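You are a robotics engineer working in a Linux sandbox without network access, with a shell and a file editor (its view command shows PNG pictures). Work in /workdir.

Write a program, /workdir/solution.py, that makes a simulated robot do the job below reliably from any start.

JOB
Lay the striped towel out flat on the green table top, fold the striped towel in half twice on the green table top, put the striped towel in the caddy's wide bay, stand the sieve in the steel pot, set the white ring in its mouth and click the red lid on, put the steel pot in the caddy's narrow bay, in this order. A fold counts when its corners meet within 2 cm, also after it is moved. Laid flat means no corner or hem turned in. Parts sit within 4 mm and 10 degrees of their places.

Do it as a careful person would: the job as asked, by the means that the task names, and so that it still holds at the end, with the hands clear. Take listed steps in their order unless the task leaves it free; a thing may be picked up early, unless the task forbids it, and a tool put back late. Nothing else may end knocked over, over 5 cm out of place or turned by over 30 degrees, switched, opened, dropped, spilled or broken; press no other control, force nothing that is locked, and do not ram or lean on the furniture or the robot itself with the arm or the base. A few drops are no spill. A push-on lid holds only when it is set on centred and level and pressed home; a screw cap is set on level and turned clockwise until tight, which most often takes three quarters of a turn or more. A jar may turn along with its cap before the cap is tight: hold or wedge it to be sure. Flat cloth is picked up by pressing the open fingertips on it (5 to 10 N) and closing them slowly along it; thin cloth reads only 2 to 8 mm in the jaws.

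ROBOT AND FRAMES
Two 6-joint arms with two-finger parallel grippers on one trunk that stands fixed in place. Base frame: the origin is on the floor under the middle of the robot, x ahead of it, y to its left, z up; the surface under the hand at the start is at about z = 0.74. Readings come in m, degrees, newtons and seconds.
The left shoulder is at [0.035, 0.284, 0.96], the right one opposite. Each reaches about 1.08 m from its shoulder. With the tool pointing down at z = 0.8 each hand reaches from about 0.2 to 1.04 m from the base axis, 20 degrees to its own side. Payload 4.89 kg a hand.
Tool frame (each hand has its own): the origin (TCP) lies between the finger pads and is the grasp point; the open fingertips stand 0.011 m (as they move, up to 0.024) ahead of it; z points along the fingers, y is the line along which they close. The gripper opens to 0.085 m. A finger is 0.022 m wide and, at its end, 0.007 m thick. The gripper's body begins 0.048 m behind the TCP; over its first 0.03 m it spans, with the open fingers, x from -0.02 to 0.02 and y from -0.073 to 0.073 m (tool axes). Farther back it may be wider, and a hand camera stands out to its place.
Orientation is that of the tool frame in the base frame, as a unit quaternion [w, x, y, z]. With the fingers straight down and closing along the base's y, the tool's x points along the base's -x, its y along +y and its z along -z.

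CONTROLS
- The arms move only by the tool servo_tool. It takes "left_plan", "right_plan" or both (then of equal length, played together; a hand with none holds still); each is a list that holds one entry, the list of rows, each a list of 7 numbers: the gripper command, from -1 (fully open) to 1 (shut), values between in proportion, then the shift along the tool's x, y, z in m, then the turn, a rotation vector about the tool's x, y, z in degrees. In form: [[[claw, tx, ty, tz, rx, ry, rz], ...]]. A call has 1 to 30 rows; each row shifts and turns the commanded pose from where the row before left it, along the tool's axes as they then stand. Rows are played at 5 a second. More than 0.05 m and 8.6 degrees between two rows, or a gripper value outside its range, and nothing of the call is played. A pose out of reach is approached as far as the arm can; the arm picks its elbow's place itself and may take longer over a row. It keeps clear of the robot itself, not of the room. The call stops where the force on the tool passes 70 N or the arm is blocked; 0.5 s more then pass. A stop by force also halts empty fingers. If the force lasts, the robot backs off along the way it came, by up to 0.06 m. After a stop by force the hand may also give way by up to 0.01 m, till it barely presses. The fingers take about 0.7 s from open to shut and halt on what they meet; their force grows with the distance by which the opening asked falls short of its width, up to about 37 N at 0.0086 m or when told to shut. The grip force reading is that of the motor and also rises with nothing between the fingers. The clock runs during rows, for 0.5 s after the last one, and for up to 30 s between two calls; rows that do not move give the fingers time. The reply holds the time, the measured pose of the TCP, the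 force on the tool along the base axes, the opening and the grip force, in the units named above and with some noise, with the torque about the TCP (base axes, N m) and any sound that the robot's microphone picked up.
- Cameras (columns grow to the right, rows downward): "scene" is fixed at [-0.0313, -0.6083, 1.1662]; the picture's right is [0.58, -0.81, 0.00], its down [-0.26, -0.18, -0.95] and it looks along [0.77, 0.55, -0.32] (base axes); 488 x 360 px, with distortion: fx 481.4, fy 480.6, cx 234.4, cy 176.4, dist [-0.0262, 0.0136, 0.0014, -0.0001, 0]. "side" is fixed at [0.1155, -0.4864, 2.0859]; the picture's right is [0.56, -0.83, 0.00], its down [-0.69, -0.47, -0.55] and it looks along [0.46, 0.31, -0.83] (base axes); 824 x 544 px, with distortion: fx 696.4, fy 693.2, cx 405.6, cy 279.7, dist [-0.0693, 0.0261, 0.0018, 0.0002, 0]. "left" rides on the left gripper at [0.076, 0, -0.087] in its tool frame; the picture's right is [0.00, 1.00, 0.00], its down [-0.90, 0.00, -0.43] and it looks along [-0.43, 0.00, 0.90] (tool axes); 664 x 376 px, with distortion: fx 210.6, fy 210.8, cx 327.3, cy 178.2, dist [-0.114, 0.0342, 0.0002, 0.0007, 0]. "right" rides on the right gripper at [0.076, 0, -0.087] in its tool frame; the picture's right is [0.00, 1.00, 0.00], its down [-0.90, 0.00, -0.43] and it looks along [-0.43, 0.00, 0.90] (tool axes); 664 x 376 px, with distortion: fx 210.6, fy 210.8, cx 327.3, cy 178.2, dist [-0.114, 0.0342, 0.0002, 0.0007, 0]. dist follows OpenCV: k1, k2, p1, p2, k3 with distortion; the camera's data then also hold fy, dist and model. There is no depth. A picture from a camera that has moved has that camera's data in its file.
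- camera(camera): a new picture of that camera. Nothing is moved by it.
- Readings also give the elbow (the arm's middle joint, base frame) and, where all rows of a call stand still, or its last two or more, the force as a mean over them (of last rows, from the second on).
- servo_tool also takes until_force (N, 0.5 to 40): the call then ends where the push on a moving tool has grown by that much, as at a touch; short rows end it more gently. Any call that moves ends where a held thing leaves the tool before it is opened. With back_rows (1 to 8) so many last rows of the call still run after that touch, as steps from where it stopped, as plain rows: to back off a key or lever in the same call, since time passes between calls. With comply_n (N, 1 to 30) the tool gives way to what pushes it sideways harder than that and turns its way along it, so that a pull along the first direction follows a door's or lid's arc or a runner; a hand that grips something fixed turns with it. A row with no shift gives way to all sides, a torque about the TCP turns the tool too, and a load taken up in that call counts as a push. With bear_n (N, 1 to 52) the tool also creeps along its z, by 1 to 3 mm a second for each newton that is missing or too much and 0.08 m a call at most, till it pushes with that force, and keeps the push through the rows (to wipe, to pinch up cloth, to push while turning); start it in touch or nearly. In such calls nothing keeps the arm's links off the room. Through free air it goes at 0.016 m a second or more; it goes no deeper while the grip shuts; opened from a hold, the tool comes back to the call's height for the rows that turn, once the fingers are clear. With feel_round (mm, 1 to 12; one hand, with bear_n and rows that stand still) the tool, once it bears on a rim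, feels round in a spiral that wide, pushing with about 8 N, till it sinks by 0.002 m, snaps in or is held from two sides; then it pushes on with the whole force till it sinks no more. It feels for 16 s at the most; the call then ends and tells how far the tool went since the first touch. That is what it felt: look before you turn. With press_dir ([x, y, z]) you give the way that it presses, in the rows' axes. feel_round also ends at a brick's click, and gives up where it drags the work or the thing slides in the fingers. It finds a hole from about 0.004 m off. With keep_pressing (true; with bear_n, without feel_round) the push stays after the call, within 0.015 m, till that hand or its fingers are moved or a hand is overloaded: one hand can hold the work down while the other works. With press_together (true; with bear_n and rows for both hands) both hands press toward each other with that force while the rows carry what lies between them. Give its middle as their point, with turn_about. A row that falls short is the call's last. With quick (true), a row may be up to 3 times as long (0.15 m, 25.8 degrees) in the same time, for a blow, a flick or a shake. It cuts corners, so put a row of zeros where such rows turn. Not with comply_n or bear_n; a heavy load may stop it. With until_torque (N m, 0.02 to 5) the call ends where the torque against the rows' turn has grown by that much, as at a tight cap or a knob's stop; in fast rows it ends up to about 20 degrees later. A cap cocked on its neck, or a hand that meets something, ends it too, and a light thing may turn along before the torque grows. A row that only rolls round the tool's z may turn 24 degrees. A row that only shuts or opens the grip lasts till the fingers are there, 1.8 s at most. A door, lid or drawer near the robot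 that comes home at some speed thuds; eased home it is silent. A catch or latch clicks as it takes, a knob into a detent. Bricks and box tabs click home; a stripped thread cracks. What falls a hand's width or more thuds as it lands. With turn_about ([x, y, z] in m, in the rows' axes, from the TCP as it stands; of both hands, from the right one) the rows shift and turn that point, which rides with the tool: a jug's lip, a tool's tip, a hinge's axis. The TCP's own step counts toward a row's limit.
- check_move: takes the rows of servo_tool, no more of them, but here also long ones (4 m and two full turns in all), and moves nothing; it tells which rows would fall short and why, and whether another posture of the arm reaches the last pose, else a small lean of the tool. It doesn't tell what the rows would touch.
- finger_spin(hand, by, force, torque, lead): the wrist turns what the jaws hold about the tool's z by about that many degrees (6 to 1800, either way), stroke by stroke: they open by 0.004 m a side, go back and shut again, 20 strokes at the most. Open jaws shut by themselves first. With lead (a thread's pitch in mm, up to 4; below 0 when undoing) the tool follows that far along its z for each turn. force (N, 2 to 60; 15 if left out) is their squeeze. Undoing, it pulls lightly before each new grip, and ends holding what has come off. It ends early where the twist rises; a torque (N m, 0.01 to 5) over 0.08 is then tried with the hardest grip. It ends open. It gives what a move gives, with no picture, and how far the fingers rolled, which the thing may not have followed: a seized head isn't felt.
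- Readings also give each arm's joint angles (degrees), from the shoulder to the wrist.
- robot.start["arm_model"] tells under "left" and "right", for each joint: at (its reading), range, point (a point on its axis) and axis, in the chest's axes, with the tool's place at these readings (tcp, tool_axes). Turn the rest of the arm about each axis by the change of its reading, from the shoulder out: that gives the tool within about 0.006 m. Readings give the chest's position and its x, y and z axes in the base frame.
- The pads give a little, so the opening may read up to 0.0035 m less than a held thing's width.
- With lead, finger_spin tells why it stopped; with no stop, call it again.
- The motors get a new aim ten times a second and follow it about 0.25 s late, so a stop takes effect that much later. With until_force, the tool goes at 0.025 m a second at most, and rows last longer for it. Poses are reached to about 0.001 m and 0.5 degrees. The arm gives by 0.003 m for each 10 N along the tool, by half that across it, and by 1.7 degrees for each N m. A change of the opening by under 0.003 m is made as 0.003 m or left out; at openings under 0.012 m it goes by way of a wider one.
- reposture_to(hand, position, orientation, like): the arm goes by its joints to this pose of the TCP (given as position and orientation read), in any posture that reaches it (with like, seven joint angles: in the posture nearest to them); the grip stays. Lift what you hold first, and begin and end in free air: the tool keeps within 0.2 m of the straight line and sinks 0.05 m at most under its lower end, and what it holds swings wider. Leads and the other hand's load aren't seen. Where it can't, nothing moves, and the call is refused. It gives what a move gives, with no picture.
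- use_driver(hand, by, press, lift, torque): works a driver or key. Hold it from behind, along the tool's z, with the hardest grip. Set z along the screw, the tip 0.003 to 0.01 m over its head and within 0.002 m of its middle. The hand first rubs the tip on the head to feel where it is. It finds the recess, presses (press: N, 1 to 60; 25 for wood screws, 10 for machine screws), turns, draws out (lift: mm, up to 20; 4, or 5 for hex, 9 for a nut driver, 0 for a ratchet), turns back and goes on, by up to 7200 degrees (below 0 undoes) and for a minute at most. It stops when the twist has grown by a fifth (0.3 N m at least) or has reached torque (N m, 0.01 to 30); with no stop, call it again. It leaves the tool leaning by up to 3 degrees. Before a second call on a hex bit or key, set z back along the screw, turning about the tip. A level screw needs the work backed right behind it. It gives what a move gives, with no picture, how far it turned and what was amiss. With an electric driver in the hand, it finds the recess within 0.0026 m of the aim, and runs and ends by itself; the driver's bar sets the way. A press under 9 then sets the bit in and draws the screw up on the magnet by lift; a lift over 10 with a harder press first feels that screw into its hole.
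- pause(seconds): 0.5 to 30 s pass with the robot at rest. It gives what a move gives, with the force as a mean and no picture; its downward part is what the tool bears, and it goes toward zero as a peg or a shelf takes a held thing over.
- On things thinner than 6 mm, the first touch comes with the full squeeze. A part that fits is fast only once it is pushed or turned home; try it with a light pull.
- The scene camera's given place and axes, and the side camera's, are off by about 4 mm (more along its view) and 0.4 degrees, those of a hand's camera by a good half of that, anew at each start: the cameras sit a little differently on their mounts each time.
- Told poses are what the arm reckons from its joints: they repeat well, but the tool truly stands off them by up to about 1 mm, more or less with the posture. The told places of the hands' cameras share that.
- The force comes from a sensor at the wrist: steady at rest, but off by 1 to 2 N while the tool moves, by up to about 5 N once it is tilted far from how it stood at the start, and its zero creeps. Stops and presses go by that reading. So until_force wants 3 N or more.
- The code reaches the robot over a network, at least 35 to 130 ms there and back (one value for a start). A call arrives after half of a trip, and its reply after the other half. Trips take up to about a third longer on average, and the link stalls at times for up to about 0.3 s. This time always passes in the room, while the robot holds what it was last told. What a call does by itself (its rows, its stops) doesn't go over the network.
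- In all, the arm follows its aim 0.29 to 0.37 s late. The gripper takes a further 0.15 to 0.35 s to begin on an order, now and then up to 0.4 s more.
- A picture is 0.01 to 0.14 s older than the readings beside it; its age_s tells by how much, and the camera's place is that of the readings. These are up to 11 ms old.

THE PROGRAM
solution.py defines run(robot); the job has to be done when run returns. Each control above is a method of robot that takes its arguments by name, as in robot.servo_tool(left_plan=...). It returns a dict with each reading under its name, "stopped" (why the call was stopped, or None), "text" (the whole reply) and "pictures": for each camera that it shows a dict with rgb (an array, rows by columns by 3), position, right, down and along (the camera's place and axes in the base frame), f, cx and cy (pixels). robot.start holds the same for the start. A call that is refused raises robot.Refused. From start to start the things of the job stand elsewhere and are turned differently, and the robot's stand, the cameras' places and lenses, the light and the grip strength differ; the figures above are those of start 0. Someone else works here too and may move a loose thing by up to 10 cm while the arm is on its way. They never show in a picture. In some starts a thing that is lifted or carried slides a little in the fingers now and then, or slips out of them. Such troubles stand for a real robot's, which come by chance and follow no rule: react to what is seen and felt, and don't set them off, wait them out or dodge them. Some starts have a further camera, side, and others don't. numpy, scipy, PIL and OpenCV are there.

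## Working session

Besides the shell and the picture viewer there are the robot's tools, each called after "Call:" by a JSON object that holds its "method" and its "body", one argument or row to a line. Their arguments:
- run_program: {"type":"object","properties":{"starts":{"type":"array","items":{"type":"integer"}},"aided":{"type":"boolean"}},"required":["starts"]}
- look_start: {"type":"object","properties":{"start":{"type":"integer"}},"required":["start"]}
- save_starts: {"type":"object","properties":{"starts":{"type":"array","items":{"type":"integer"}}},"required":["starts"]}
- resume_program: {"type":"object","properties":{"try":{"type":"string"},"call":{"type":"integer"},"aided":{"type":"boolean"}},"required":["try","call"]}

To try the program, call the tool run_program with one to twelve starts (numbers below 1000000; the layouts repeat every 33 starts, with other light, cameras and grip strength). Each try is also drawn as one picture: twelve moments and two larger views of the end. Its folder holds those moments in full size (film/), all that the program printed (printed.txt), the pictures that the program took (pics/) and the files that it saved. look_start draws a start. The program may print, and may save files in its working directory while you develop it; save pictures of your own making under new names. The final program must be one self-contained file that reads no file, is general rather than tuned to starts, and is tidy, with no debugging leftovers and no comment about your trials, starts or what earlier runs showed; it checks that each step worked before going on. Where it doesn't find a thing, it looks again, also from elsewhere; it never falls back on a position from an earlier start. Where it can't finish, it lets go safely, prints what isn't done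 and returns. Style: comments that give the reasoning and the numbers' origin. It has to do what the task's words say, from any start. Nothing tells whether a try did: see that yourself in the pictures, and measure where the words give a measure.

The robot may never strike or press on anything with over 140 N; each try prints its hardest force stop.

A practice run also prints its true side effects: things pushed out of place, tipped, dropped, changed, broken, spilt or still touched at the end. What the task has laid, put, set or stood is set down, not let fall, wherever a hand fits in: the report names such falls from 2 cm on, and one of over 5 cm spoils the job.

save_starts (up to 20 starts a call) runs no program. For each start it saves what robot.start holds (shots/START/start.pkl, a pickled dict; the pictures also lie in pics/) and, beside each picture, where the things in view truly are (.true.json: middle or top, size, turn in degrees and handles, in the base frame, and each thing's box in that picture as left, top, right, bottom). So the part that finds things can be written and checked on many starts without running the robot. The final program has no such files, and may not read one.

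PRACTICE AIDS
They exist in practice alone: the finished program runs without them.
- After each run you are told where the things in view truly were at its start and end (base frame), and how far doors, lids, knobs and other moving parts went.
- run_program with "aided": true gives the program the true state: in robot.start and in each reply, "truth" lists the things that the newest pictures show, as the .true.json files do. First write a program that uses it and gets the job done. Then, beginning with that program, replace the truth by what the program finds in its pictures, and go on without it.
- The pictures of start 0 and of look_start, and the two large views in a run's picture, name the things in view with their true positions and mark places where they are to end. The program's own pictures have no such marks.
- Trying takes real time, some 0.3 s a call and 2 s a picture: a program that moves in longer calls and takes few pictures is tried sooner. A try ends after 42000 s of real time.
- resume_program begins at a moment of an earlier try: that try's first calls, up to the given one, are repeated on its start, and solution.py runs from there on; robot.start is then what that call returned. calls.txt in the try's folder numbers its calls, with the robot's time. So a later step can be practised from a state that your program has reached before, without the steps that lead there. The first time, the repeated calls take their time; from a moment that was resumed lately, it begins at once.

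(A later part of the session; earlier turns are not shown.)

Call:
{"method": "run_program", "body": {
  "starts": [354,355,356,357,358,359,360,361,362,363,364,365],
  "aided": true
}}

```text
start 354: the program ran to its end; ended at 374 s after 226 calls; force stops 0; side effects: none; picture: runs/052_start354/film.png
truly, at the start (base frame, m): striped towel middle [0.906, 0.158, 0.758], its own corners [[0.771, 0.143, 0.773], [0.868, 0.166, 0.741], [1.013, 0.236, 0.741], [0.919, 0.059, 0.741]], 25% lying open; green table top top [0.875, 0.15, 0.74], turned -90.0 degrees; caddy's wide bay top [0.905, -0.213, 0.745], turned -90.0 degrees; steel pot middle [0.714, -0.181, 0.768], turned 10.0 degrees; brass sieve middle [0.649, -0.139, 0.764], turned 173.0 degrees; splash ring middle [0.658, -0.285, 0.747], turned 116.0 degrees; washer lid middle [0.689, -0.373, 0.75], turned 121.0 degrees; caddy's narrow bay top [0.905, -0.34, 0.745], turned -90.0 degrees
truly, at the end (base frame, m): striped towel middle [0.905, -0.207, 0.749], its own corners [[0.807, -0.141, 0.751], [0.807, -0.144, 0.749], [0.801, -0.145, 0.749], [0.805, -0.146, 0.746]], 26% lying open; green table top top [0.875, 0.15, 0.74], turned -90.0 degrees; caddy's wide bay top [0.905, -0.213, 0.745], turned -90.0 degrees; steel pot middle [0.904, -0.34, 0.773], turned 10.0 degrees; brass sieve middle [0.903, -0.341, 0.773], turned 168.0 degrees; splash ring middle [0.904, -0.34, 0.802], turned 117.0 degrees; washer lid middle [0.904, -0.34, 0.802], turned 121.0 degrees; caddy's narrow bay top [0.905, -0.34, 0.745], turned -90.0 degrees; folded yellow t-shirt middle [0.808, 0.548, 0.77], turned -89.0 degrees; folded yellow t-shirt middle [0.803, 0.552, 0.75], turned -91.0 degrees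; door lever middle [0.489, 0.772, 1.021], turned to -0.0 degrees (shut 0.0, open 40.0); wooden caddy middle [0.905, -0.25, 0.756], turned -90.0 degrees
truly, parts that move: door lever turns from 0 (shut) to 40 (open) degrees: -0 at the start, -0 to -0 on the way, -0 at the end
The job is done.

start 355: the program ran to its end; ended at 324 s after 212 calls; force stops 0; side effects: none; picture: runs/052_start355/film.png
truly, at the start (base frame, m): striped towel middle [0.846, 0.164, 0.759], its own corners [[0.732, 0.126, 0.742], [0.803, 0.187, 0.741], [0.953, 0.232, 0.741], [0.885, 0.073, 0.741]], 22% lying open; green table top top [0.875, 0.15, 0.74], turned -90.0 degrees; caddy's wide bay top [0.905, -0.213, 0.745], turned -90.0 degrees; steel pot middle [0.682, -0.126, 0.768], turned 142.0 degrees; brass sieve middle [0.685, -0.313, 0.764], turned -77.0 degrees; splash ring middle [0.708, -0.213, 0.747], turned -25.0 degrees; washer lid middle [0.687, -0.384, 0.75], turned -95.0 degrees; caddy's narrow bay top [0.905, -0.34, 0.745], turned -90.0 degrees; wooden caddy middle [0.905, -0.25, 0.756], turned -90.0 degrees
truly, at the end (base frame, m): striped towel middle [0.91, -0.208, 0.749], its own corners [[0.81, -0.141, 0.754], [0.81, -0.144, 0.75], [0.811, -0.143, 0.749], [0.815, -0.142, 0.746]], 26% lying open; green table top top [0.875, 0.15, 0.74], turned -90.0 degrees; caddy's wide bay top [0.905, -0.213, 0.745], turned -90.0 degrees; steel pot middle [0.902, -0.342, 0.773], turned 134.0 degrees; brass sieve middle [0.902, -0.343, 0.773], turned -82.0 degrees; splash ring middle [0.902, -0.343, 0.802], turned -30.0 degrees; washer lid middle [0.902, -0.342, 0.802], turned -98.0 degrees; caddy's narrow bay top [0.905, -0.34, 0.745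], turned -90.0 degrees; folded yellow t-shirt middle [0.808, 0.548, 0.77], turned -89.0 degrees; folded yellow t-shirt middle [0.803, 0.552, 0.75], turned -91.0 degrees; door lever middle [0.489, 0.772, 1.021], turned to -0.0 degrees (shut 0.0, open 40.0); wooden caddy middle [0.905, -0.25, 0.756], turned -90.0 degrees
truly, parts that move: door lever turns from 0 (shut) to 40 (open) degrees: -0 at the start, -0 to -0 on the way, -0 at the end
The job is done.

start 356: the program ran to its end; ended at 373 s after 216 calls; force stops 0; side effects: none; picture: runs/052_start356/film.png
truly, at the start (base frame, m): striped towel middle [0.904, 0.303, 0.759], its own corners [[0.792, 0.254, 0.758], [0.854, 0.303, 0.741], [1.026, 0.372, 0.741], [0.915, 0.401, 0.741]], 23% lying open; green table top top [0.875, 0.25, 0.74], turned -90.0 degrees; caddy's wide bay top [0.905, -0.113, 0.745], turned -90.0 degrees; steel pot middle [0.716, -0.06, 0.768], turned 174.0 degrees; brass sieve middle [0.634, -0.037, 0.764], turned -4.0 degrees; splash ring middle [0.708, -0.242, 0.747], turned -137.0 degrees; washer lid middle [0.69, -0.137, 0.75], turned -2.0 degrees; caddy's narrow bay top [0.905, -0.24, 0.745], turned -90.0 degrees; folded yellow t-shirt middle [0.808, 0.648, 0.77], turned -89.0 degrees; wooden caddy middle [0.905, -0.15, 0.756], turned -90.0 degrees; folded yellow t-shirt middle [0.803, 0.652, 0.75], turned -91.0 degrees
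truly, at the end (base frame, m): striped towel middle [0.899, -0.112, 0.749], its own corners [[0.795, -0.051, 0.755], [0.798, -0.054, 0.756], [0.798, -0.05, 0.747], [0.797, -0.05, 0.752]], 26% lying open; green table top top [0.875, 0.25, 0.74], turned -90.0 degrees; caddy's wide bay top [0.905, -0.113, 0.745], turned -90.0 degrees; steel pot middle [0.902, -0.242, 0.773], turned 178.0 degrees; brass sieve middle [0.902, -0.243, 0.773], turned 2.0 degrees; splash ring middle [0.903, -0.242, 0.802], turned -137.0 degrees; washer lid middle [0.902, -0.242, 0.802], turned -6.0 degrees; caddy's narrow bay top [0.905, -0.24, 0.745], turned -90.0 degrees; folded yellow t-shirt middle [0.808, 0.648, 0.77], turned -89.0 degrees; wooden caddy middle [0.905, -0.15, 0.756], turned -90.0 degrees; folded yellow t-shirt middle [0.803, 0.652, 0.75], turned -91.0 degrees
truly, parts that move: door lever turns from 0 (shut) to 40 (open) degrees: -0 at the start, -0 to -0 on the way, -0 at the end
The job is done.

start 357: the program ran to its end; ended at 687 s after 378 calls; force stops 0; side effects: none; picture: runs/052_start357/film.png
truly, at the start (base frame, m): striped towel middle [0.862, 0.209, 0.762], its own corners [[0.755, 0.162, 0.746], [0.822, 0.217, 0.741], [0.987, 0.282, 0.741], [0.909, 0.157, 0.761]], 19% lying open; green table top top [0.875, 0.15, 0.74], turned -90.0 degrees; caddy's wide bay top [0.905, -0.213, 0.745], turned -90.0 degrees; steel pot middle [0.715, -0.146, 0.768], turned 163.0 degrees; brass sieve middle [0.635, -0.184, 0.764], turned 153.0 degrees; splash ring middle [0.714, -0.22, 0.747], turned 173.0 degrees; washer lid middle [0.682, -0.38, 0.75], turned -115.0 degrees; caddy's narrow bay top [0.905, -0.34, 0.745], turned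 -90.0 degrees; wooden caddy middle [0.905, -0.25, 0.756], turned -90.0 degrees
truly, at the end (base frame, m): striped towel middle [0.908, -0.204, 0.749], its own corners [[0.808, -0.138, 0.746], [0.814, -0.137, 0.748], [0.808, -0.141, 0.746], [0.806, -0.147, 0.747]], 26% lying open; green table top top [0.875, 0.15, 0.74], turned -90.0 degrees; caddy's wide bay top [0.905, -0.213, 0.745], turned -90.0 degrees; steel pot middle [0.906, -0.336, 0.773], turned 166.0 degrees; brass sieve middle [0.905, -0.336, 0.773], turned 156.0 degrees; splash ring middle [0.906, -0.336, 0.802], turned 178.0 degrees; washer lid middle [0.906, -0.336, 0.802], turned -113.0 degrees; caddy's narrow bay top [0.905, -0.34, 0.745], turned -90.0 degrees; folded yellow t-shirt middle [0.808, 0.548, 0.77], turned -89.0 degrees; folded yellow t-shirt middle [0.803, 0.552, 0.75], turned -91.0 degrees; door lever middle [0.489, 0.772, 1.021], turned to -0.0 degrees (shut 0.0, open 40.0); wooden caddy middle [0.905, -0.25, 0.756], turned -90.0 degrees
truly, parts that move: door lever turns from 0 (shut) to 40 (open) degrees: -0 at the start, -0 to -0 on the way, -0 at the end
The job is done.

start 358: the program ran to its end; ended at 354 s after 217 calls; force stops 0; side effects: none; picture: runs/052_start358/film.png
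truly, at the start (base frame, m): striped towel middle [0.872, 0.18, 0.757], its own corners [[0.736, 0.119, 0.768], [0.823, 0.154, 0.741], [0.956, 0.261, 0.741], [0.924, 0.194, 0.752]], 25% lying open; green table top top [0.875, 0.15, 0.74], turned -90.0 degrees; caddy's wide bay top [0.905, -0.213, 0.745], turned -90.0 degrees; steel pot middle [0.73, -0.184, 0.768], turned 172.0 degrees; brass sieve middle [0.653, -0.191, 0.764], turned -65.0 degrees; splash ring middle [0.661, -0.265, 0.747], turned -22.0 degrees; washer lid middle [0.68, -0.353, 0.75], turned -73.0 degrees; caddy's narrow bay top [0.905, -0.34, 0.745], turned -90.0 degrees
truly, at the end (base frame, m): striped towel middle [0.902, -0.211, 0.749], its own corners [[0.8, -0.147, 0.746], [0.8, -0.149, 0.748], [0.804, -0.143, 0.759], [0.807, -0.144, 0.759]], 27% lying open; green table top top [0.875, 0.15, 0.74], turned -90.0 degrees; caddy's wide bay top [0.905, -0.212, 0.745], turned -90.0 degrees; steel pot middle [0.904, -0.341, 0.773], turned 172.0 degrees; brass sieve middle [0.904, -0.341, 0.773], turned -63.0 degrees; splash ring middle [0.904, -0.341, 0.802], turned -20.0 degrees; washer lid middle [0.904, -0.341, 0.802], turned -73.0 degrees; caddy's narrow bay top [0.905, -0.34, 0.745], turned -90.0 degrees; folded yellow t-shirt middle [0.808, 0.548, 0.77], turned -89.0 degrees; folded yellow t-shirt middle [0.803, 0.552, 0.75], turned -91.0 degrees; door lever middle [0.489, 0.772, 1.021], turned to -0.0 degrees (shut 0.0, open 40.0); wooden caddy middle [0.905, -0.25, 0.756], turned -90.0 degrees
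truly, parts that move: door lever turns from 0 (shut) to 40 (open) degrees: -0 at the start, -0 to -0 on the way, -0 at the end
The job is done.

start 359: the program ran to its end; ended at 381 s after 237 calls; force stops 0; side effects: none; picture: runs/052_start359/film.png
truly, at the start (base frame, m): striped towel middle [0.906, 0.158, 0.758], its own corners [[0.771, 0.143, 0.773], [0.868, 0.166, 0.741], [1.013, 0.236, 0.741], [0.919, 0.059, 0.741]], 25% lying open; green table top top [0.875, 0.15, 0.74], turned -90.0 degrees; caddy's wide bay top [0.905, -0.213, 0.745], turned -90.0 degrees; steel pot middle [0.719, -0.123, 0.768], turned 137.0 degrees; brass sieve middle [0.723, -0.301, 0.764], turned 58.0 degrees; splash ring middle [0.625, -0.145, 0.747], turned -91.0 degrees; washer lid middle [0.634, -0.25, 0.75], turned 47.0 degrees; caddy's narrow bay top [0.905, -0.34, 0.745], turned -90.0 degrees; wooden caddy middle [0.905, -0.25, 0.756], turned -90.0 degrees
truly, at the end (base frame, m): striped towel middle [0.908, -0.205, 0.749], its own corners [[0.81, -0.141, 0.746], [0.809, -0.143, 0.748], [0.802, -0.146, 0.752], [0.808, -0.139, 0.75]], 26% lying open; green table top top [0.875, 0.15, 0.74], turned -90.0 degrees; caddy's wide bay top [0.905, -0.213, 0.745], turned -90.0 degrees; steel pot middle [0.902, -0.34, 0.773], turned 134.0 degrees; brass sieve middle [0.903, -0.34, 0.773], turned 54.0 degrees; splash ring middle [0.902, -0.34, 0.802], turned -95.0 degrees; washer lid middle [0.902, -0.34, 0.802], turned 47.0 degrees; caddy's narrow bay top [0.905, -0.34, 0.745], turned -90.0 degrees; folded yellow t-shirt middle [0.808, 0.548, 0.77], turned -89.0 degrees; folded yellow t-shirt middle [0.803, 0.552, 0.75], turned -91.0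 degrees; door lever middle [0.489, 0.772, 1.021], turned to -0.0 degrees (shut 0.0, open 40.0); wooden caddy middle [0.905, -0.25, 0.756], turned -90.0 degrees
truly, parts that move: door lever turns from 0 (shut) to 40 (open) degrees: -0 at the start, -0 to -0 on the way, -0 at the end
The job is done.

start 360: the program ran to its end; ended at 395 s after 234 calls; force stops 0; side effects: none; picture: runs/052_start360/film.png
truly, at the start (base frame, m): striped towel middle [0.861, 0.172, 0.761], its own corners [[0.76, 0.108, 0.755], [0.804, 0.189, 0.741], [0.954, 0.271, 0.741], [0.906, 0.094, 0.741]], 21% lying open; green table top top [0.875, 0.15, 0.74], turned -90.0 degrees; caddy's wide bay top [0.905, -0.213, 0.745], turned -90.0 degrees; steel pot middle [0.662, -0.13, 0.768], turned 10.0 degrees; brass sieve middle [0.714, -0.21, 0.764], turned 3.0 degrees; splash ring middle [0.693, -0.333, 0.747], turned 107.0 degrees; washer lid middle [0.64, -0.225, 0.75], turned -109.0 degrees; caddy's narrow bay top [0.905, -0.34, 0.745], turned -90.0 degrees; folded yellow t-shirt middle [0.808, 0.548, 0.77], turned -89.0 degrees; wooden caddy middle [0.905, -0.25, 0.756], turned -90.0 degrees; folded yellow t-shirt middle [0.803, 0.552, 0.75], turned -91.0 degrees
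truly, at the end (base frame, m): striped towel middle [0.904, -0.211, 0.749], its own corners [[0.805, -0.145, 0.753], [0.805, -0.148, 0.752], [0.803, -0.151, 0.751], [0.802, -0.148, 0.746]], 27% lying open; green table top top [0.875, 0.15, 0.74], turned -90.0 degrees; caddy's wide bay top [0.905, -0.213, 0.745], turned -90.0 degrees; steel pot middle [0.9, -0.344, 0.773], turned 12.0 degrees; brass sieve middle [0.899, -0.343, 0.773], turned 7.0 degrees; splash ring middle [0.9, -0.345, 0.802], turned 106.0 degrees; washer lid middle [0.9, -0.344, 0.802], turned -110.0 degrees; caddy's narrow bay top [0.905, -0.34, 0.745], turned -90.0 degrees; folded yellow t-shirt middle [0.808, 0.548, 0.77], turned -89.0 degrees; folded yellow t-shirt middle [0.803, 0.552, 0.75], turned -91.0 degrees; door lever middle [0.489, 0.772, 1.021], turned to -0.0 degrees (shut 0.0, open 40.0); wooden caddy middle [0.905, -0.25, 0.756], turned -90.0 degrees
truly, parts that move: door lever turns from 0 (shut) to 40 (open) degrees: -0 at the start, -0 to -0 on the way, -0 at the end
The job is done.

start 361: the program ran to its end; ended at 394 s after 227 calls; force stops 0; side effects: none; picture: runs/052_start361/film.png
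truly, at the start (base frame, m): striped towel middle [0.927, 0.206, 0.762], its own corners [[0.807, 0.177, 0.755], [0.88, 0.222, 0.741], [1.044, 0.27, 0.743], [0.923, 0.232, 0.795]], 19% lying open; green table top top [0.875, 0.15, 0.74], turned -90.0 degrees; caddy's wide bay top [0.905, -0.213, 0.745], turned -90.0 degrees; steel pot middle [0.663, -0.136, 0.768], turned -6.0 degrees; brass sieve middle [0.65, -0.217, 0.764], turned -103.0 degrees; splash ring middle [0.727, -0.236, 0.747], turned -101.0 degrees; washer lid middle [0.69, -0.319, 0.75], turned -51.0 degrees; caddy's narrow bay top [0.905, -0.34, 0.745], turned -90.0 degrees; wooden caddy middle [0.905, -0.25, 0.756], turned -90.0 degrees
truly, at the end (base frame, m): striped towel middle [0.908, -0.206, 0.749], its own corners [[0.808, -0.139, 0.748], [0.813, -0.137, 0.749], [0.804, -0.143, 0.746], [0.807, -0.146, 0.748]], 26% lying open; green table top top [0.875, 0.15, 0.74], turned -90.0 degrees; caddy's wide bay top [0.905, -0.213, 0.745], turned -90.0 degrees; steel pot middle [0.904, -0.341, 0.773], turned -7.0 degrees; brass sieve middle [0.904, -0.342, 0.773], turned -104.0 degrees; splash ring middle [0.904, -0.342, 0.802], turned -101.0 degrees; washer lid middle [0.904, -0.341, 0.802], turned -51.0 degrees; caddy's narrow bay top [0.905, -0.34, 0.745], turned -90.0 degrees; folded yellow t-shirt middle [0.808, 0.548, 0.77], turned -89.0 degrees; folded yellow t-shirt middle [0.803, 0.552, 0.75], turned -91.0 degrees; door lever middle [0.489, 0.772, 1.021], turned to -0.0 degrees (shut 0.0, open 40.0); wooden caddy middle [0.905, -0.25, 0.756], turned -90.0 degrees
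truly, parts that move: door lever turns from 0 (shut) to 40 (open) degrees: -0 at the start, -0 to -0 on the way, -0 at the end
The job is done.

start 362: the program ran to its end; ended at 536 s after 299 calls; force stops 0; side effects: none; picture: runs/052_start362/film.png
truly, at the start (base frame, m): striped towel middle [0.841, 0.138, 0.759], its own corners [[0.728, 0.1, 0.745], [0.8, 0.151, 0.741], [0.974, 0.224, 0.746], [0.884, 0.105, 0.744]], 23% lying open; green table top top [0.875, 0.15, 0.74], turned -90.0 degrees; caddy's wide bay top [0.905, -0.213, 0.745], turned -90.0 degrees; steel pot middle [0.722, -0.244, 0.768], turned -155.0 degrees; brass sieve middle [0.651, -0.293, 0.764], turned 173.0 degrees; splash ring middle [0.641, -0.186, 0.747], turned -28.0 degrees; washer lid middle [0.723, -0.368, 0.75], turned 0.0 degrees; caddy's narrow bay top [0.905, -0.34, 0.745], turned -90.0 degrees; wooden caddy middle [0.905, -0.25, 0.756], turned -90.0 degrees
truly, at the end (base frame, m): striped towel middle [0.909, -0.204, 0.749], its own corners [[0.808, -0.142, 0.749], [0.809, -0.143, 0.751], [0.804, -0.141, 0.754], [0.813, -0.136, 0.752]], 28% lying open; green table top top [0.875, 0.15, 0.74], turned -90.0 degrees; caddy's wide bay top [0.905, -0.213, 0.745], turned -90.0 degrees; steel pot middle [0.903, -0.34, 0.773], turned -155.0 degrees; brass sieve middle [0.903, -0.339, 0.773], turned 175.0 degrees; splash ring middle [0.903, -0.34, 0.802], turned -24.0 degrees; washer lid middle [0.903, -0.34, 0.802], turned 1.0 degrees; caddy's narrow bay top [0.905, -0.34, 0.745], turned -90.0 degrees; folded yellow t-shirt middle [0.808, 0.548, 0.77], turned -89.0 degrees; folded yellow t-shirt middle [0.803, 0.552, 0.75], turned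 -91.0 degrees; door lever middle [0.489, 0.772, 1.021], turned to -0.0 degrees (shut 0.0, open 40.0); wooden caddy middle [0.905, -0.25, 0.756], turned -90.0 degrees
truly, parts that move: door lever turns from 0 (shut) to 40 (open) degrees: -0 at the start, -0 to -0 on the way, -0 at the end
The job is done.

start 363: the program ran to its end; ended at 324 s after 208 calls; force stops 0; side effects: none; picture: runs/052_start363/film.png
truly, at the start (base frame, m): striped towel middle [0.906, 0.158, 0.758], its own corners [[0.771, 0.143, 0.773], [0.868, 0.166, 0.741], [1.013, 0.236, 0.741], [0.919, 0.059, 0.741]], 25% lying open; green table top top [0.875, 0.15, 0.74], turned -90.0 degrees; caddy's wide bay top [0.905, -0.213, 0.745], turned -90.0 degrees; steel pot middle [0.669, -0.248, 0.768], turned -95.0 degrees; brass sieve middle [0.625, -0.123, 0.764], turned 88.0 degrees; splash ring middle [0.701, -0.12, 0.747], turned -79.0 degrees; washer lid middle [0.679, -0.325, 0.75], turned 166.0 degrees; caddy's narrow bay top [0.905, -0.34, 0.745], turned -90.0 degrees
truly, at the end (base frame, m): striped towel middle [0.906, -0.206, 0.749], its own corners [[0.807, -0.144, 0.752], [0.808, -0.142, 0.751], [0.801, -0.147, 0.753], [0.804, -0.144, 0.747]], 26% lying open; green table top top [0.875, 0.15, 0.74], turned -90.0 degrees; caddy's wide bay top [0.905, -0.213, 0.745], turned -90.0 degrees; steel pot middle [0.904, -0.34, 0.773], turned -93.0 degrees; brass sieve middle [0.903, -0.34, 0.773], turned 88.0 degrees; splash ring middle [0.904, -0.34, 0.802], turned -77.0 degrees; washer lid middle [0.904, -0.34, 0.802], turned 166.0 degrees; caddy's narrow bay top [0.905, -0.34, 0.745], turned -90.0 degrees; folded yellow t-shirt middle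 [0.808, 0.548, 0.77], turned -89.0 degrees; folded yellow t-shirt middle [0.803, 0.552, 0.75], turned -91.0 degrees; door lever middle [0.489, 0.772, 1.021], turned to -0.0 degrees (shut 0.0, open 40.0); wooden caddy middle [0.905, -0.25, 0.756], turned -90.0 degrees
truly, parts that move: door lever turns from 0 (shut) to 40 (open) degrees: -0 at the start, -0 to -0 on the way, -0 at the end
The job is done.

start 364: the program ran to its end; ended at 361 s after 223 calls; force stops 0; side effects: none; picture: runs/052_start364/film.png
truly, at the start (base frame, m): striped towel middle [0.885, 0.292, 0.76], its own corners [[0.782, 0.235, 0.761], [0.839, 0.297, 0.741], [0.993, 0.381, 0.741], [0.931, 0.208, 0.741]], 22% lying open; green table top top [0.875, 0.2, 0.74], turned -90.0 degrees; caddy's wide bay top [0.905, -0.163, 0.745], turned -90.0 degrees; steel pot middle [0.725, -0.175, 0.768], turned 165.0 degrees; brass sieve middle [0.653, -0.161, 0.764], turned 76.0 degrees; splash ring middle [0.721, -0.248, 0.747], turned -175.0 degrees; washer lid middle [0.679, -0.323, 0.75], turned 89.0 degrees; caddy's narrow bay top [0.905, -0.29, 0.745], turned -90.0 degrees; wooden caddy middle [0.905, -0.2, 0.756], turned -90.0 degrees
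truly, at the end (base frame, m): striped towel middle [0.909, -0.155, 0.749], its own corners [[0.81, -0.089, 0.76], [0.807, -0.094, 0.755], [0.809, -0.09, 0.754], [0.811, -0.092, 0.746]], 25% lying open; green table top top [0.875, 0.2, 0.74], turned -90.0 degrees; caddy's wide bay top [0.905, -0.163, 0.745], turned -90.0 degrees; steel pot middle [0.9, -0.296, 0.773], turned 166.0 degrees; brass sieve middle [0.9, -0.295, 0.773], turned 80.0 degrees; splash ring middle [0.9, -0.296, 0.802], turned -171.0 degrees; washer lid middle [0.9, -0.296, 0.802], turned 89.0 degrees; caddy's narrow bay top [0.905, -0.29, 0.745], turned -90.0 degrees; folded yellow t-shirt middle [0.808, 0.598, 0.77], turned -89.0 degrees; folded yellow t-shirt middle [0.803, 0.602, 0.75], turned -91.0 degrees; wooden caddy middle [0.905, -0.2, 0.756], turned -90.0 degrees; door lever middle [0.489, 0.822, 1.021], turned to -0.0 degrees (shut 0.0, open 40.0)
truly, parts that move: door lever turns from 0 (shut) to 40 (open) degrees: -0 at the start, -0 to -0 on the way, -0 at the end
The job is done.

start 365: the program ran to its end; ended at 384 s after 218 calls; force stops 0; side effects: none; picture: runs/052_start365/film.png
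truly, at the start (base frame, m): striped towel middle [0.968, 0.261, 0.76], its own corners [[0.838, 0.206, 0.758], [0.927, 0.228, 0.741], [1.053, 0.365, 0.741], [1.004, 0.356, 0.741]], 20% lying open; green table top top [0.875, 0.2, 0.74], turned -90.0 degrees; caddy's wide bay top [0.905, -0.163, 0.745], turned -90.0 degrees; steel pot middle [0.718, -0.111, 0.768], turned -159.0 degrees; brass sieve middle [0.667, -0.247, 0.764], turned 60.0 degrees; splash ring middle [0.624, -0.069, 0.747], turned -14.0 degrees; washer lid middle [0.669, -0.331, 0.75], turned 28.0 degrees; caddy's narrow bay top [0.905, -0.29, 0.745], turned -90.0 degrees; wooden caddy middle [0.905, -0.2, 0.756], turned -90.0 degrees
truly, at the end (base frame, m): striped towel middle [0.906, -0.155, 0.748], its own corners [[0.807, -0.09, 0.75], [0.809, -0.088, 0.751], [0.804, -0.092, 0.746], [0.802, -0.093, 0.75]], 26% lying open; green table top top [0.875, 0.2, 0.74], turned -90.0 degrees; caddy's wide bay top [0.905, -0.163, 0.745], turned -90.0 degrees; steel pot middle [0.901, -0.295, 0.773], turned -164.0 degrees; brass sieve middle [0.901, -0.294, 0.773], turned 62.0 degrees; splash ring middle [0.901, -0.295, 0.802], turned -14.0 degrees; washer lid middle [0.901, -0.295, 0.802], turned 27.0 degrees; caddy's narrow bay top [0.905, -0.29, 0.745], turned -90.0 degrees; folded yellow t-shirt middle [0.808, 0.598, 0.77], turned -89.0 degrees; folded yellow t-shirt middle [0.803, 0.602, 0.75], turned -91.0 degrees; wooden caddy middle [0.905, -0.2, 0.756], turned -90.0 degrees
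truly, parts that move: door lever turns from 0 (shut) to 40 (open) degrees: -0 at the start, -0 to -0 on the way, -0 at the end
The job is done.
```

```bash
cd /workdir && python3 dev/story.py 052 | cut -c1-260
```

```text
354 H p BLOCK p f e 
     FLAT[61]@122 e F1[85][8, 6] T e FOLD2[111](6) TURNED2[119](6) e STOWED[142](7)True BLOCK BLOCK BLOCK BLOCK DONE@371
355 H p BLOCK f e 
     FLAT[51]@98 e F1[75][10, 5] T e FOLD2[99](9) TURNED2[107](9) e STOWED[128](9)True BLOCK BLOCK BLOCK BLOCK DONE@322
356 H p BLOCK f e 
     FLAT[52]@102 e F1[76][7, 13] T e FOLD2[102](11) TURNED2[110](12) e STOWED[131](10)True BLOCK BLOCK BLOCK BLOCK DONE@370
357 H BLOCK p BLOCK p H BLOCK f e f e 
     FLAT[103]@212 e F1[127][2, 5] H BLOCK H BLOCK p BLOCK p BLOCK p f e 
     FLAT[218]@436 e F1[242][4, 8] T e FOLD2[266](7) TURNED2[274](7) e STOWED[295](13)True BLOCK BLOCK BLOCK BLOCK DONE@685
358 H p BLOCK f e 
     FLAT[51]@99 e F1[75][5, 2] T e FOLD2[101](15) TURNED2[109](15) e STOWED[130](15)True BLOCK BLOCK BLOCK BLOCK BLOCK DONE@352
359 H BLOCK p BLOCK f p f e 
     FLAT[65]@128 e F1[89][5, 4] T e FOLD2[115](10) TURNED2[123](11) e STOWED[144](11)True BLOCK BLOCK BLOCK BLOCK BLOCK DONE@378
360 H BLOCK p p BLOCK p BLOCK f e 
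     FLAT[70]@138 e F1[94][8, 6] T e FOLD2[122](7) TURNED2[130](7) e STOWED[151](8)True BLOCK BLOCK BLOCK BLOCK DONE@392
361 H BLOCK H p BLOCK f e 
     FLAT[68]@151 e F1[92][2, 9] T e FOLD2[118](9) TURNED2[126](10) e STOWED[147](11)True BLOCK BLOCK BLOCK BLOCK DONE@392
362 H p BLOCK f e 
     FLAT[51]@103 e slip F1[72][56, 150] H BLOCK H BLOCK p BLOCK f e 
     FLAT[137]@286 e F1[161][9, 4] T e FOLD2[187](10) TURNED2[195](10) e STOWED[216](10)True BLOCK BLOCK BLOCK BLOCK DONE@534
363 H p f e 
     FLAT[50]@95 e F1[75][6, 9] T e FOLD2[99](8) TURNED2[107](8) e STOWED[128](9)True BLOCK BLOCK BLOCK BLOCK DONE@321
364 H p BLOCK f e 
     FLAT[52]@100 e F1[76][11, 8] T e FOLD2[104](15) TURNED2[112](15) e STOWED[133](14)True BLOCK BLOCK BLOCK BLOCK DONE@358
365 H p BLOCK f e 
     FLAT[51]@104 e F1[75][5, 6] T e FOLD2[101](6) TURNED2[109](6) e STOWED[130](9)True BLOCK BLOCK BLOCK BLOCK DONE@381
```

```bash
cd /workdir && cat src/a_geom.py src/b_move.py
```

```text
import cv2
import numpy as np
from scipy.spatial.transform import Rotation

# ----------------------------------------------------------------------------------------------
# Geometry. Lengths are in m, angles in degrees, all in the base frame.
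# ----------------------------------------------------------------------------------------------

HANDS = ("left", "right")
TABLE_Z = 0.74                     # given with the task; every contact with the top is made by force
UP = np.array([0.0, 0.0, 1.0])
DOWN = np.diag([-1.0, 1.0, -1.0])  # fingers down, closing along y, camera on the robot's side
OPEN = 0.085
EYE = np.array([0.076, 0.0, -0.087])    # a hand's camera in its tool frame

# From the arm model: where each arm's first axis meets shoulder height, the sideways offset of the
# wrist, the two wrist links (the second with the hand), the upper arm and the forearm.
ARM_BASE = {"left": np.array([0.06, 0.42, 0.96]), "right": np.array([0.06, -0.42, 0.96])}
WRIST_OFFSET, WRIST_LINK, HAND_LENGTH = 0.127, 0.1, 0.242
UPPER_ARM, FOREARM = 0.425, 0.392
ARM_SPAN = 0.805                   # keeps the elbow some 20 degrees short of straight


class Trouble(Exception):
    """A step can't be finished; the text says what is amiss."""


def unit(v):
    v = np.asarray(v, float)
    return v / max(np.linalg.norm(v), 1e-9)


def dist(a, b):
    return float(np.linalg.norm(np.asarray(a, float) - np.asarray(b, float)))


def heading(deg):
    return np.array([np.cos(np.radians(deg)), np.sin(np.radians(deg))])


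def bearing(v):
    return float(np.degrees(np.arctan2(v[1], v[0])))


def across(v):
    """v turned a quarter turn anticlockwise."""
    return np.array([-v[1], v[0]])


def wrap(deg, period=360.0):
    return (deg + period / 2) % period - period / 2


def at(xy, z):
    return np.array([xy[0], xy[1], z], float)


def turn(axis, deg):
    return Rotation.from_rotvec(unit(axis) * np.radians(deg)).as_matrix()


def hand_axes(yaw=0.0, lean=0.0, toward=None):
    """Fingers down, turned by yaw, then leant so that they point to the bearing `toward`.

    Without `toward` the lean is about the closing line, which keeps both fingertips level.
    """
    h = heading(yaw if toward is None else toward)
    return turn([h[1], -h[0], 0], lean) @ turn(UP, yaw) @ DOWN


def tip_length(opening):
    """How far the fingertips stand ahead of the TCP: a 57 mm link, fitted to 0.011 and 0.024."""
    s = opening / 2 / 0.057 - 0.11
    return 0.024 - 0.057 * (1 - np.sqrt(1 - s * s))


def radial(hand, p):
    return bearing(np.asarray(p)[:2] - ARM_BASE[hand][:2])


def arm_heading(hand, p):
    """The bearing of upper arm and forearm; the wrist stands off their plane, toward the other arm."""
    swing = np.degrees(np.arcsin(min(1.0, WRIST_OFFSET / dist(p[:2], ARM_BASE[hand][:2]))))
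    return radial(hand, p) + (swing if hand == "left" else -swing)


def arm_plane(hand, p, axes):
    """For a pose of the TCP: the way from shoulder to wrist, and the wrist's link, as (ahead, up)."""
    wrist = np.asarray(p) - HAND_LENGTH * axes[:, 2]
    along = heading(arm_heading(hand, wrist))
    link = unit(np.cross(axes[:, 2], at(across(along), 0)))
    return [np.array([v[:2] @ along, v[2]]) for v in (wrist - ARM_BASE[hand] - WRIST_LINK * link, link)]


def reaches(hand, p, axes, spare=0.0):
    """Whether upper arm and forearm span the way to the wrist for this pose of the TCP."""
    return dist(arm_plane(hand, p, axes)[0], 0) < ARM_SPAN + spare


def wrist_pitch(hand, p, axes):
    """The angle of the wrist's first joint for this pose of the TCP; the joint ends at 273 degrees."""
    way, link = arm_plane(hand, p, axes)
    span = dist(way, 0)
    inner = np.arccos(min(1, (FOREARM ** 2 + span ** 2 - UPPER_ARM ** 2) / (2 * FOREARM * span)))
    return 90 - bearing(way) + np.degrees(inner) + bearing(link)


def within_reach(hand, p, axes, spare=0.0):
    """The axes, leant away from the shoulder by as little as it takes to get to p."""
    pivot = at(-across(heading(radial(hand, p))), 0)
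    for lean in range(90):
        if reaches(hand, p, turn(pivot, lean) @ axes, spare):
            return turn(pivot, lean) @ axes
    return axes


def carry_pose(hand, p, yaw=0.0):
    """The most upright pose at p."""
    return np.array(p, float), within_reach(hand, p, hand_axes(yaw))


def view_pose(hand, xy, height):
    """The most upright pose that points at xy on the table from as far off as `height` is."""
    pivot = at(-across(heading(radial(hand, xy))), 0)
    for lean in range(60):
        axes = turn(pivot, lean) @ DOWN
        p = at(xy, TABLE_Z) - (height - TABLE_Z) * axes[:, 2]
        if reaches(hand, p, axes):
            break
    return p, axes


def tilt_and_yaw(hand, p, axes):
    """An orientation as its tilt from straight down (a rotation vector) and its yaw. The last joint
    turns 175 degrees to each side of the arm's own heading, so the yaw is counted from there."""
    tilt = unit(np.cross(-UP, axes[:, 2])) * np.arccos(np.clip(-axes[2, 2], -1, 1))
    upright = Rotation.from_rotvec(-tilt).as_matrix() @ axes
    ahead = arm_heading(hand, p)
    return tilt, ahead + wrap(bearing(upright[:, 1]) - 90 - ahead)


def project(picture, points):
    """Pixels of points in a picture; NaN behind the camera or far outside its field."""
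    d = np.asarray(points, float) - picture["position"]
    depth = d @ picture["along"]
    depth = np.where(depth > 1e-3, depth, np.nan)
    x, y = d @ picture["right"] / depth, d @ picture["down"] / depth
    k1, k2, p1, p2, k3 = picture["dist"]
    r2 = x * x + y * y
    k = np.where(r2 < 4.5, 1 + r2 * (k1 + r2 * (k2 + r2 * k3)), np.nan)
    u = x * k + 2 * p1 * x * y + p2 * (r2 + 2 * x * x)
    v = y * k + p1 * (r2 + 2 * y * y) + 2 * p2 * x * y
    return np.stack([picture["cx"] + picture["f"] * u, picture["cy"] + picture["fy"] * v], -1)


# ----------------------------------------------------------------------------------------------
# Moving
# ----------------------------------------------------------------------------------------------

class To:
    """A waypoint. What is left out stays as it is; `rows` is the least time, in fifths of a second."""

    def __init__(self, p=None, axes=None, opening=None, rows=1):
        self.p, self.axes, self.opening, self.rows = p, axes, opening, rows


class Arms:
    """Turns waypoints in the base frame into servo_tool's rows and keeps the latest readings."""

    def __init__(self, robot):
        self.robot, self.reply = robot, robot.start
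        self.aim = {}
        self.aim_at_readings()
        self.opening = {h: min(OPEN, self.width(h)) for h in HANDS}
        self.opening = {h: 0.0 if self.reply[h + '_gripper_force'] > 20 else self.opening[h] for h in HANDS}  #DBG

    def aim_at_readings(self):
        self.aim.update({h: self.pose(h) for h in HANDS})

    def pose(self, hand):
        w, x, y, z = self.reply[hand + "_orientation"]
        return np.array(self.reply[hand + "_position"]), Rotation.from_quat([x, y, z, w]).as_matrix()

    def width(self, hand):
        return self.reply[hand + "_gripper_width"]

    def force(self, hand):
        return np.array(self.reply.get(hand + "_mean force", self.reply[hand + "_ft_force"]))

    def heard(self):
        return " ".join(line for line in self.reply["text"].splitlines() if line.startswith("heard"))

    def picture(self, camera):
        reply = self.robot.camera(camera=camera)
        dbg_picture(camera, reply)  #DBG
        return reply["pictures"][camera]

    def pause(self, seconds=0.5):
        self.reply = self.robot.pause(seconds=seconds)
        dbg_call(self, 'pause', HANDS)  #DBG

    def rows(self, ways, quick):
        """The rows for {hand: [To, ...]}, with the hands' legs in step; the aims go along with them.

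        Tilt and yaw are blended apart, which keeps the wrist off its stop, and wherever a pose on the
        way would be out of reach the hand leans until it isn't.
        """
        # A little under servo_tool's limits of 0.05 m and 8.6 degrees a row; quick rows may be longer.
        step, swing = (0.09, 20.0) if quick else (0.045, 8.3)
        rows = {h: [] for h in ways}

        def play(goals):
            spins = {h: Rotation.from_matrix(self.aim[h][1].T @ g[1]).as_rotvec(degrees=True) for h, g in goals.items()}
            count = max(1, int(np.ceil(max(dist(s, 0) for s in spins.values()) / swing)))
            for hand, (p, axes, opening) in goals.items():
                shift, now = (p - self.aim[hand][0]) / count, self.aim[hand][1]
                for width in np.linspace(self.opening[hand], opening, count + 1)[1:]:
                    claw = np.clip(1 - 2 * width / OPEN, -1, 1)
                    rows[hand].append([float(v) for v in (claw, *(now.T @ shift), *(spins[hand] / count))])
                    now = now @ Rotation.from_rotvec(spins[hand] / count, degrees=True).as_matrix()
                self.aim[hand], self.opening[hand] = (p, axes), opening

        for i in range(max(map(len, ways.values()))):
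            legs, count = {}, 1
            for hand, way in ways.items():
                to = way[i] if i < len(way) else To()
                start = (*self.aim[hand], self.opening[hand])
                end = [old if new is None else np.asarray(new, float) for old, new in zip(start, (to.p, to.axes, to.opening))]
                legs[hand] = [np.hstack([p, *tilt_and_yaw(hand, p, axes), width]) for p, axes, width in (start, end)]
                change = legs[hand][1] - legs[hand][0]
                twist = np.hypot(np.degrees(dist(change[3:6], 0)), change[6])
                count = max(count, to.rows, int(np.ceil(max(dist(change[:3], 0) / step, 1.1 * twist / swing))))
            for part in np.linspace(0, 1, count + 1)[1:]:
                goals = {}
                for hand, (start, end) in legs.items():
                    x = start + part * (end - start)
                    axes = Rotation.from_rotvec(x[3:6]).as_matrix() @ hand_axes(x[6])
                    goals[hand] = x[:3], within_reach(hand, x[:3], axes, spare=0.006), x[7]
                play(goals)
        return rows

    def move(self, ways, **options):
        """Plays {hand: [To, ...]}. True if nothing cut the move short."""
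        rows = self.rows(ways, options.get("quick"))
        whole = True
        for first in range(0, len(next(iter(rows.values()))), 30):
            plans = {h + "_plan": [r[first:first + 30]] for h, r in rows.items()}
            self.reply = self.robot.servo_tool(**plans, **options)
            dbg_call(self, f'{len(next(iter(plans.values()))[0])} rows {options or ""}', ways)  #DBG
            if self.reply["stopped"] or "out of reach" in self.reply["text"]:
                whole = False
                break
        for hand in ways:
            # Rows go on from the robot's last aim, not from the reading, so the aim is only taken
            # from the reading where the two have parted by more than the arm's lag.
            p, axes = self.pose(hand)
            off = dist(p, self.aim[hand][0])
            twist = np.degrees(Rotation.from_matrix(axes.T @ self.aim[hand][1]).magnitude())
            if "bear_n" in options:
                self.aim[hand] = p + 0.0003 * options["bear_n"] * axes[:, 2], self.aim[hand][1]
            elif not whole or off > 0.008 or twist > 3:
                self.aim[hand] = p, axes
                whole = False
        return whole
```

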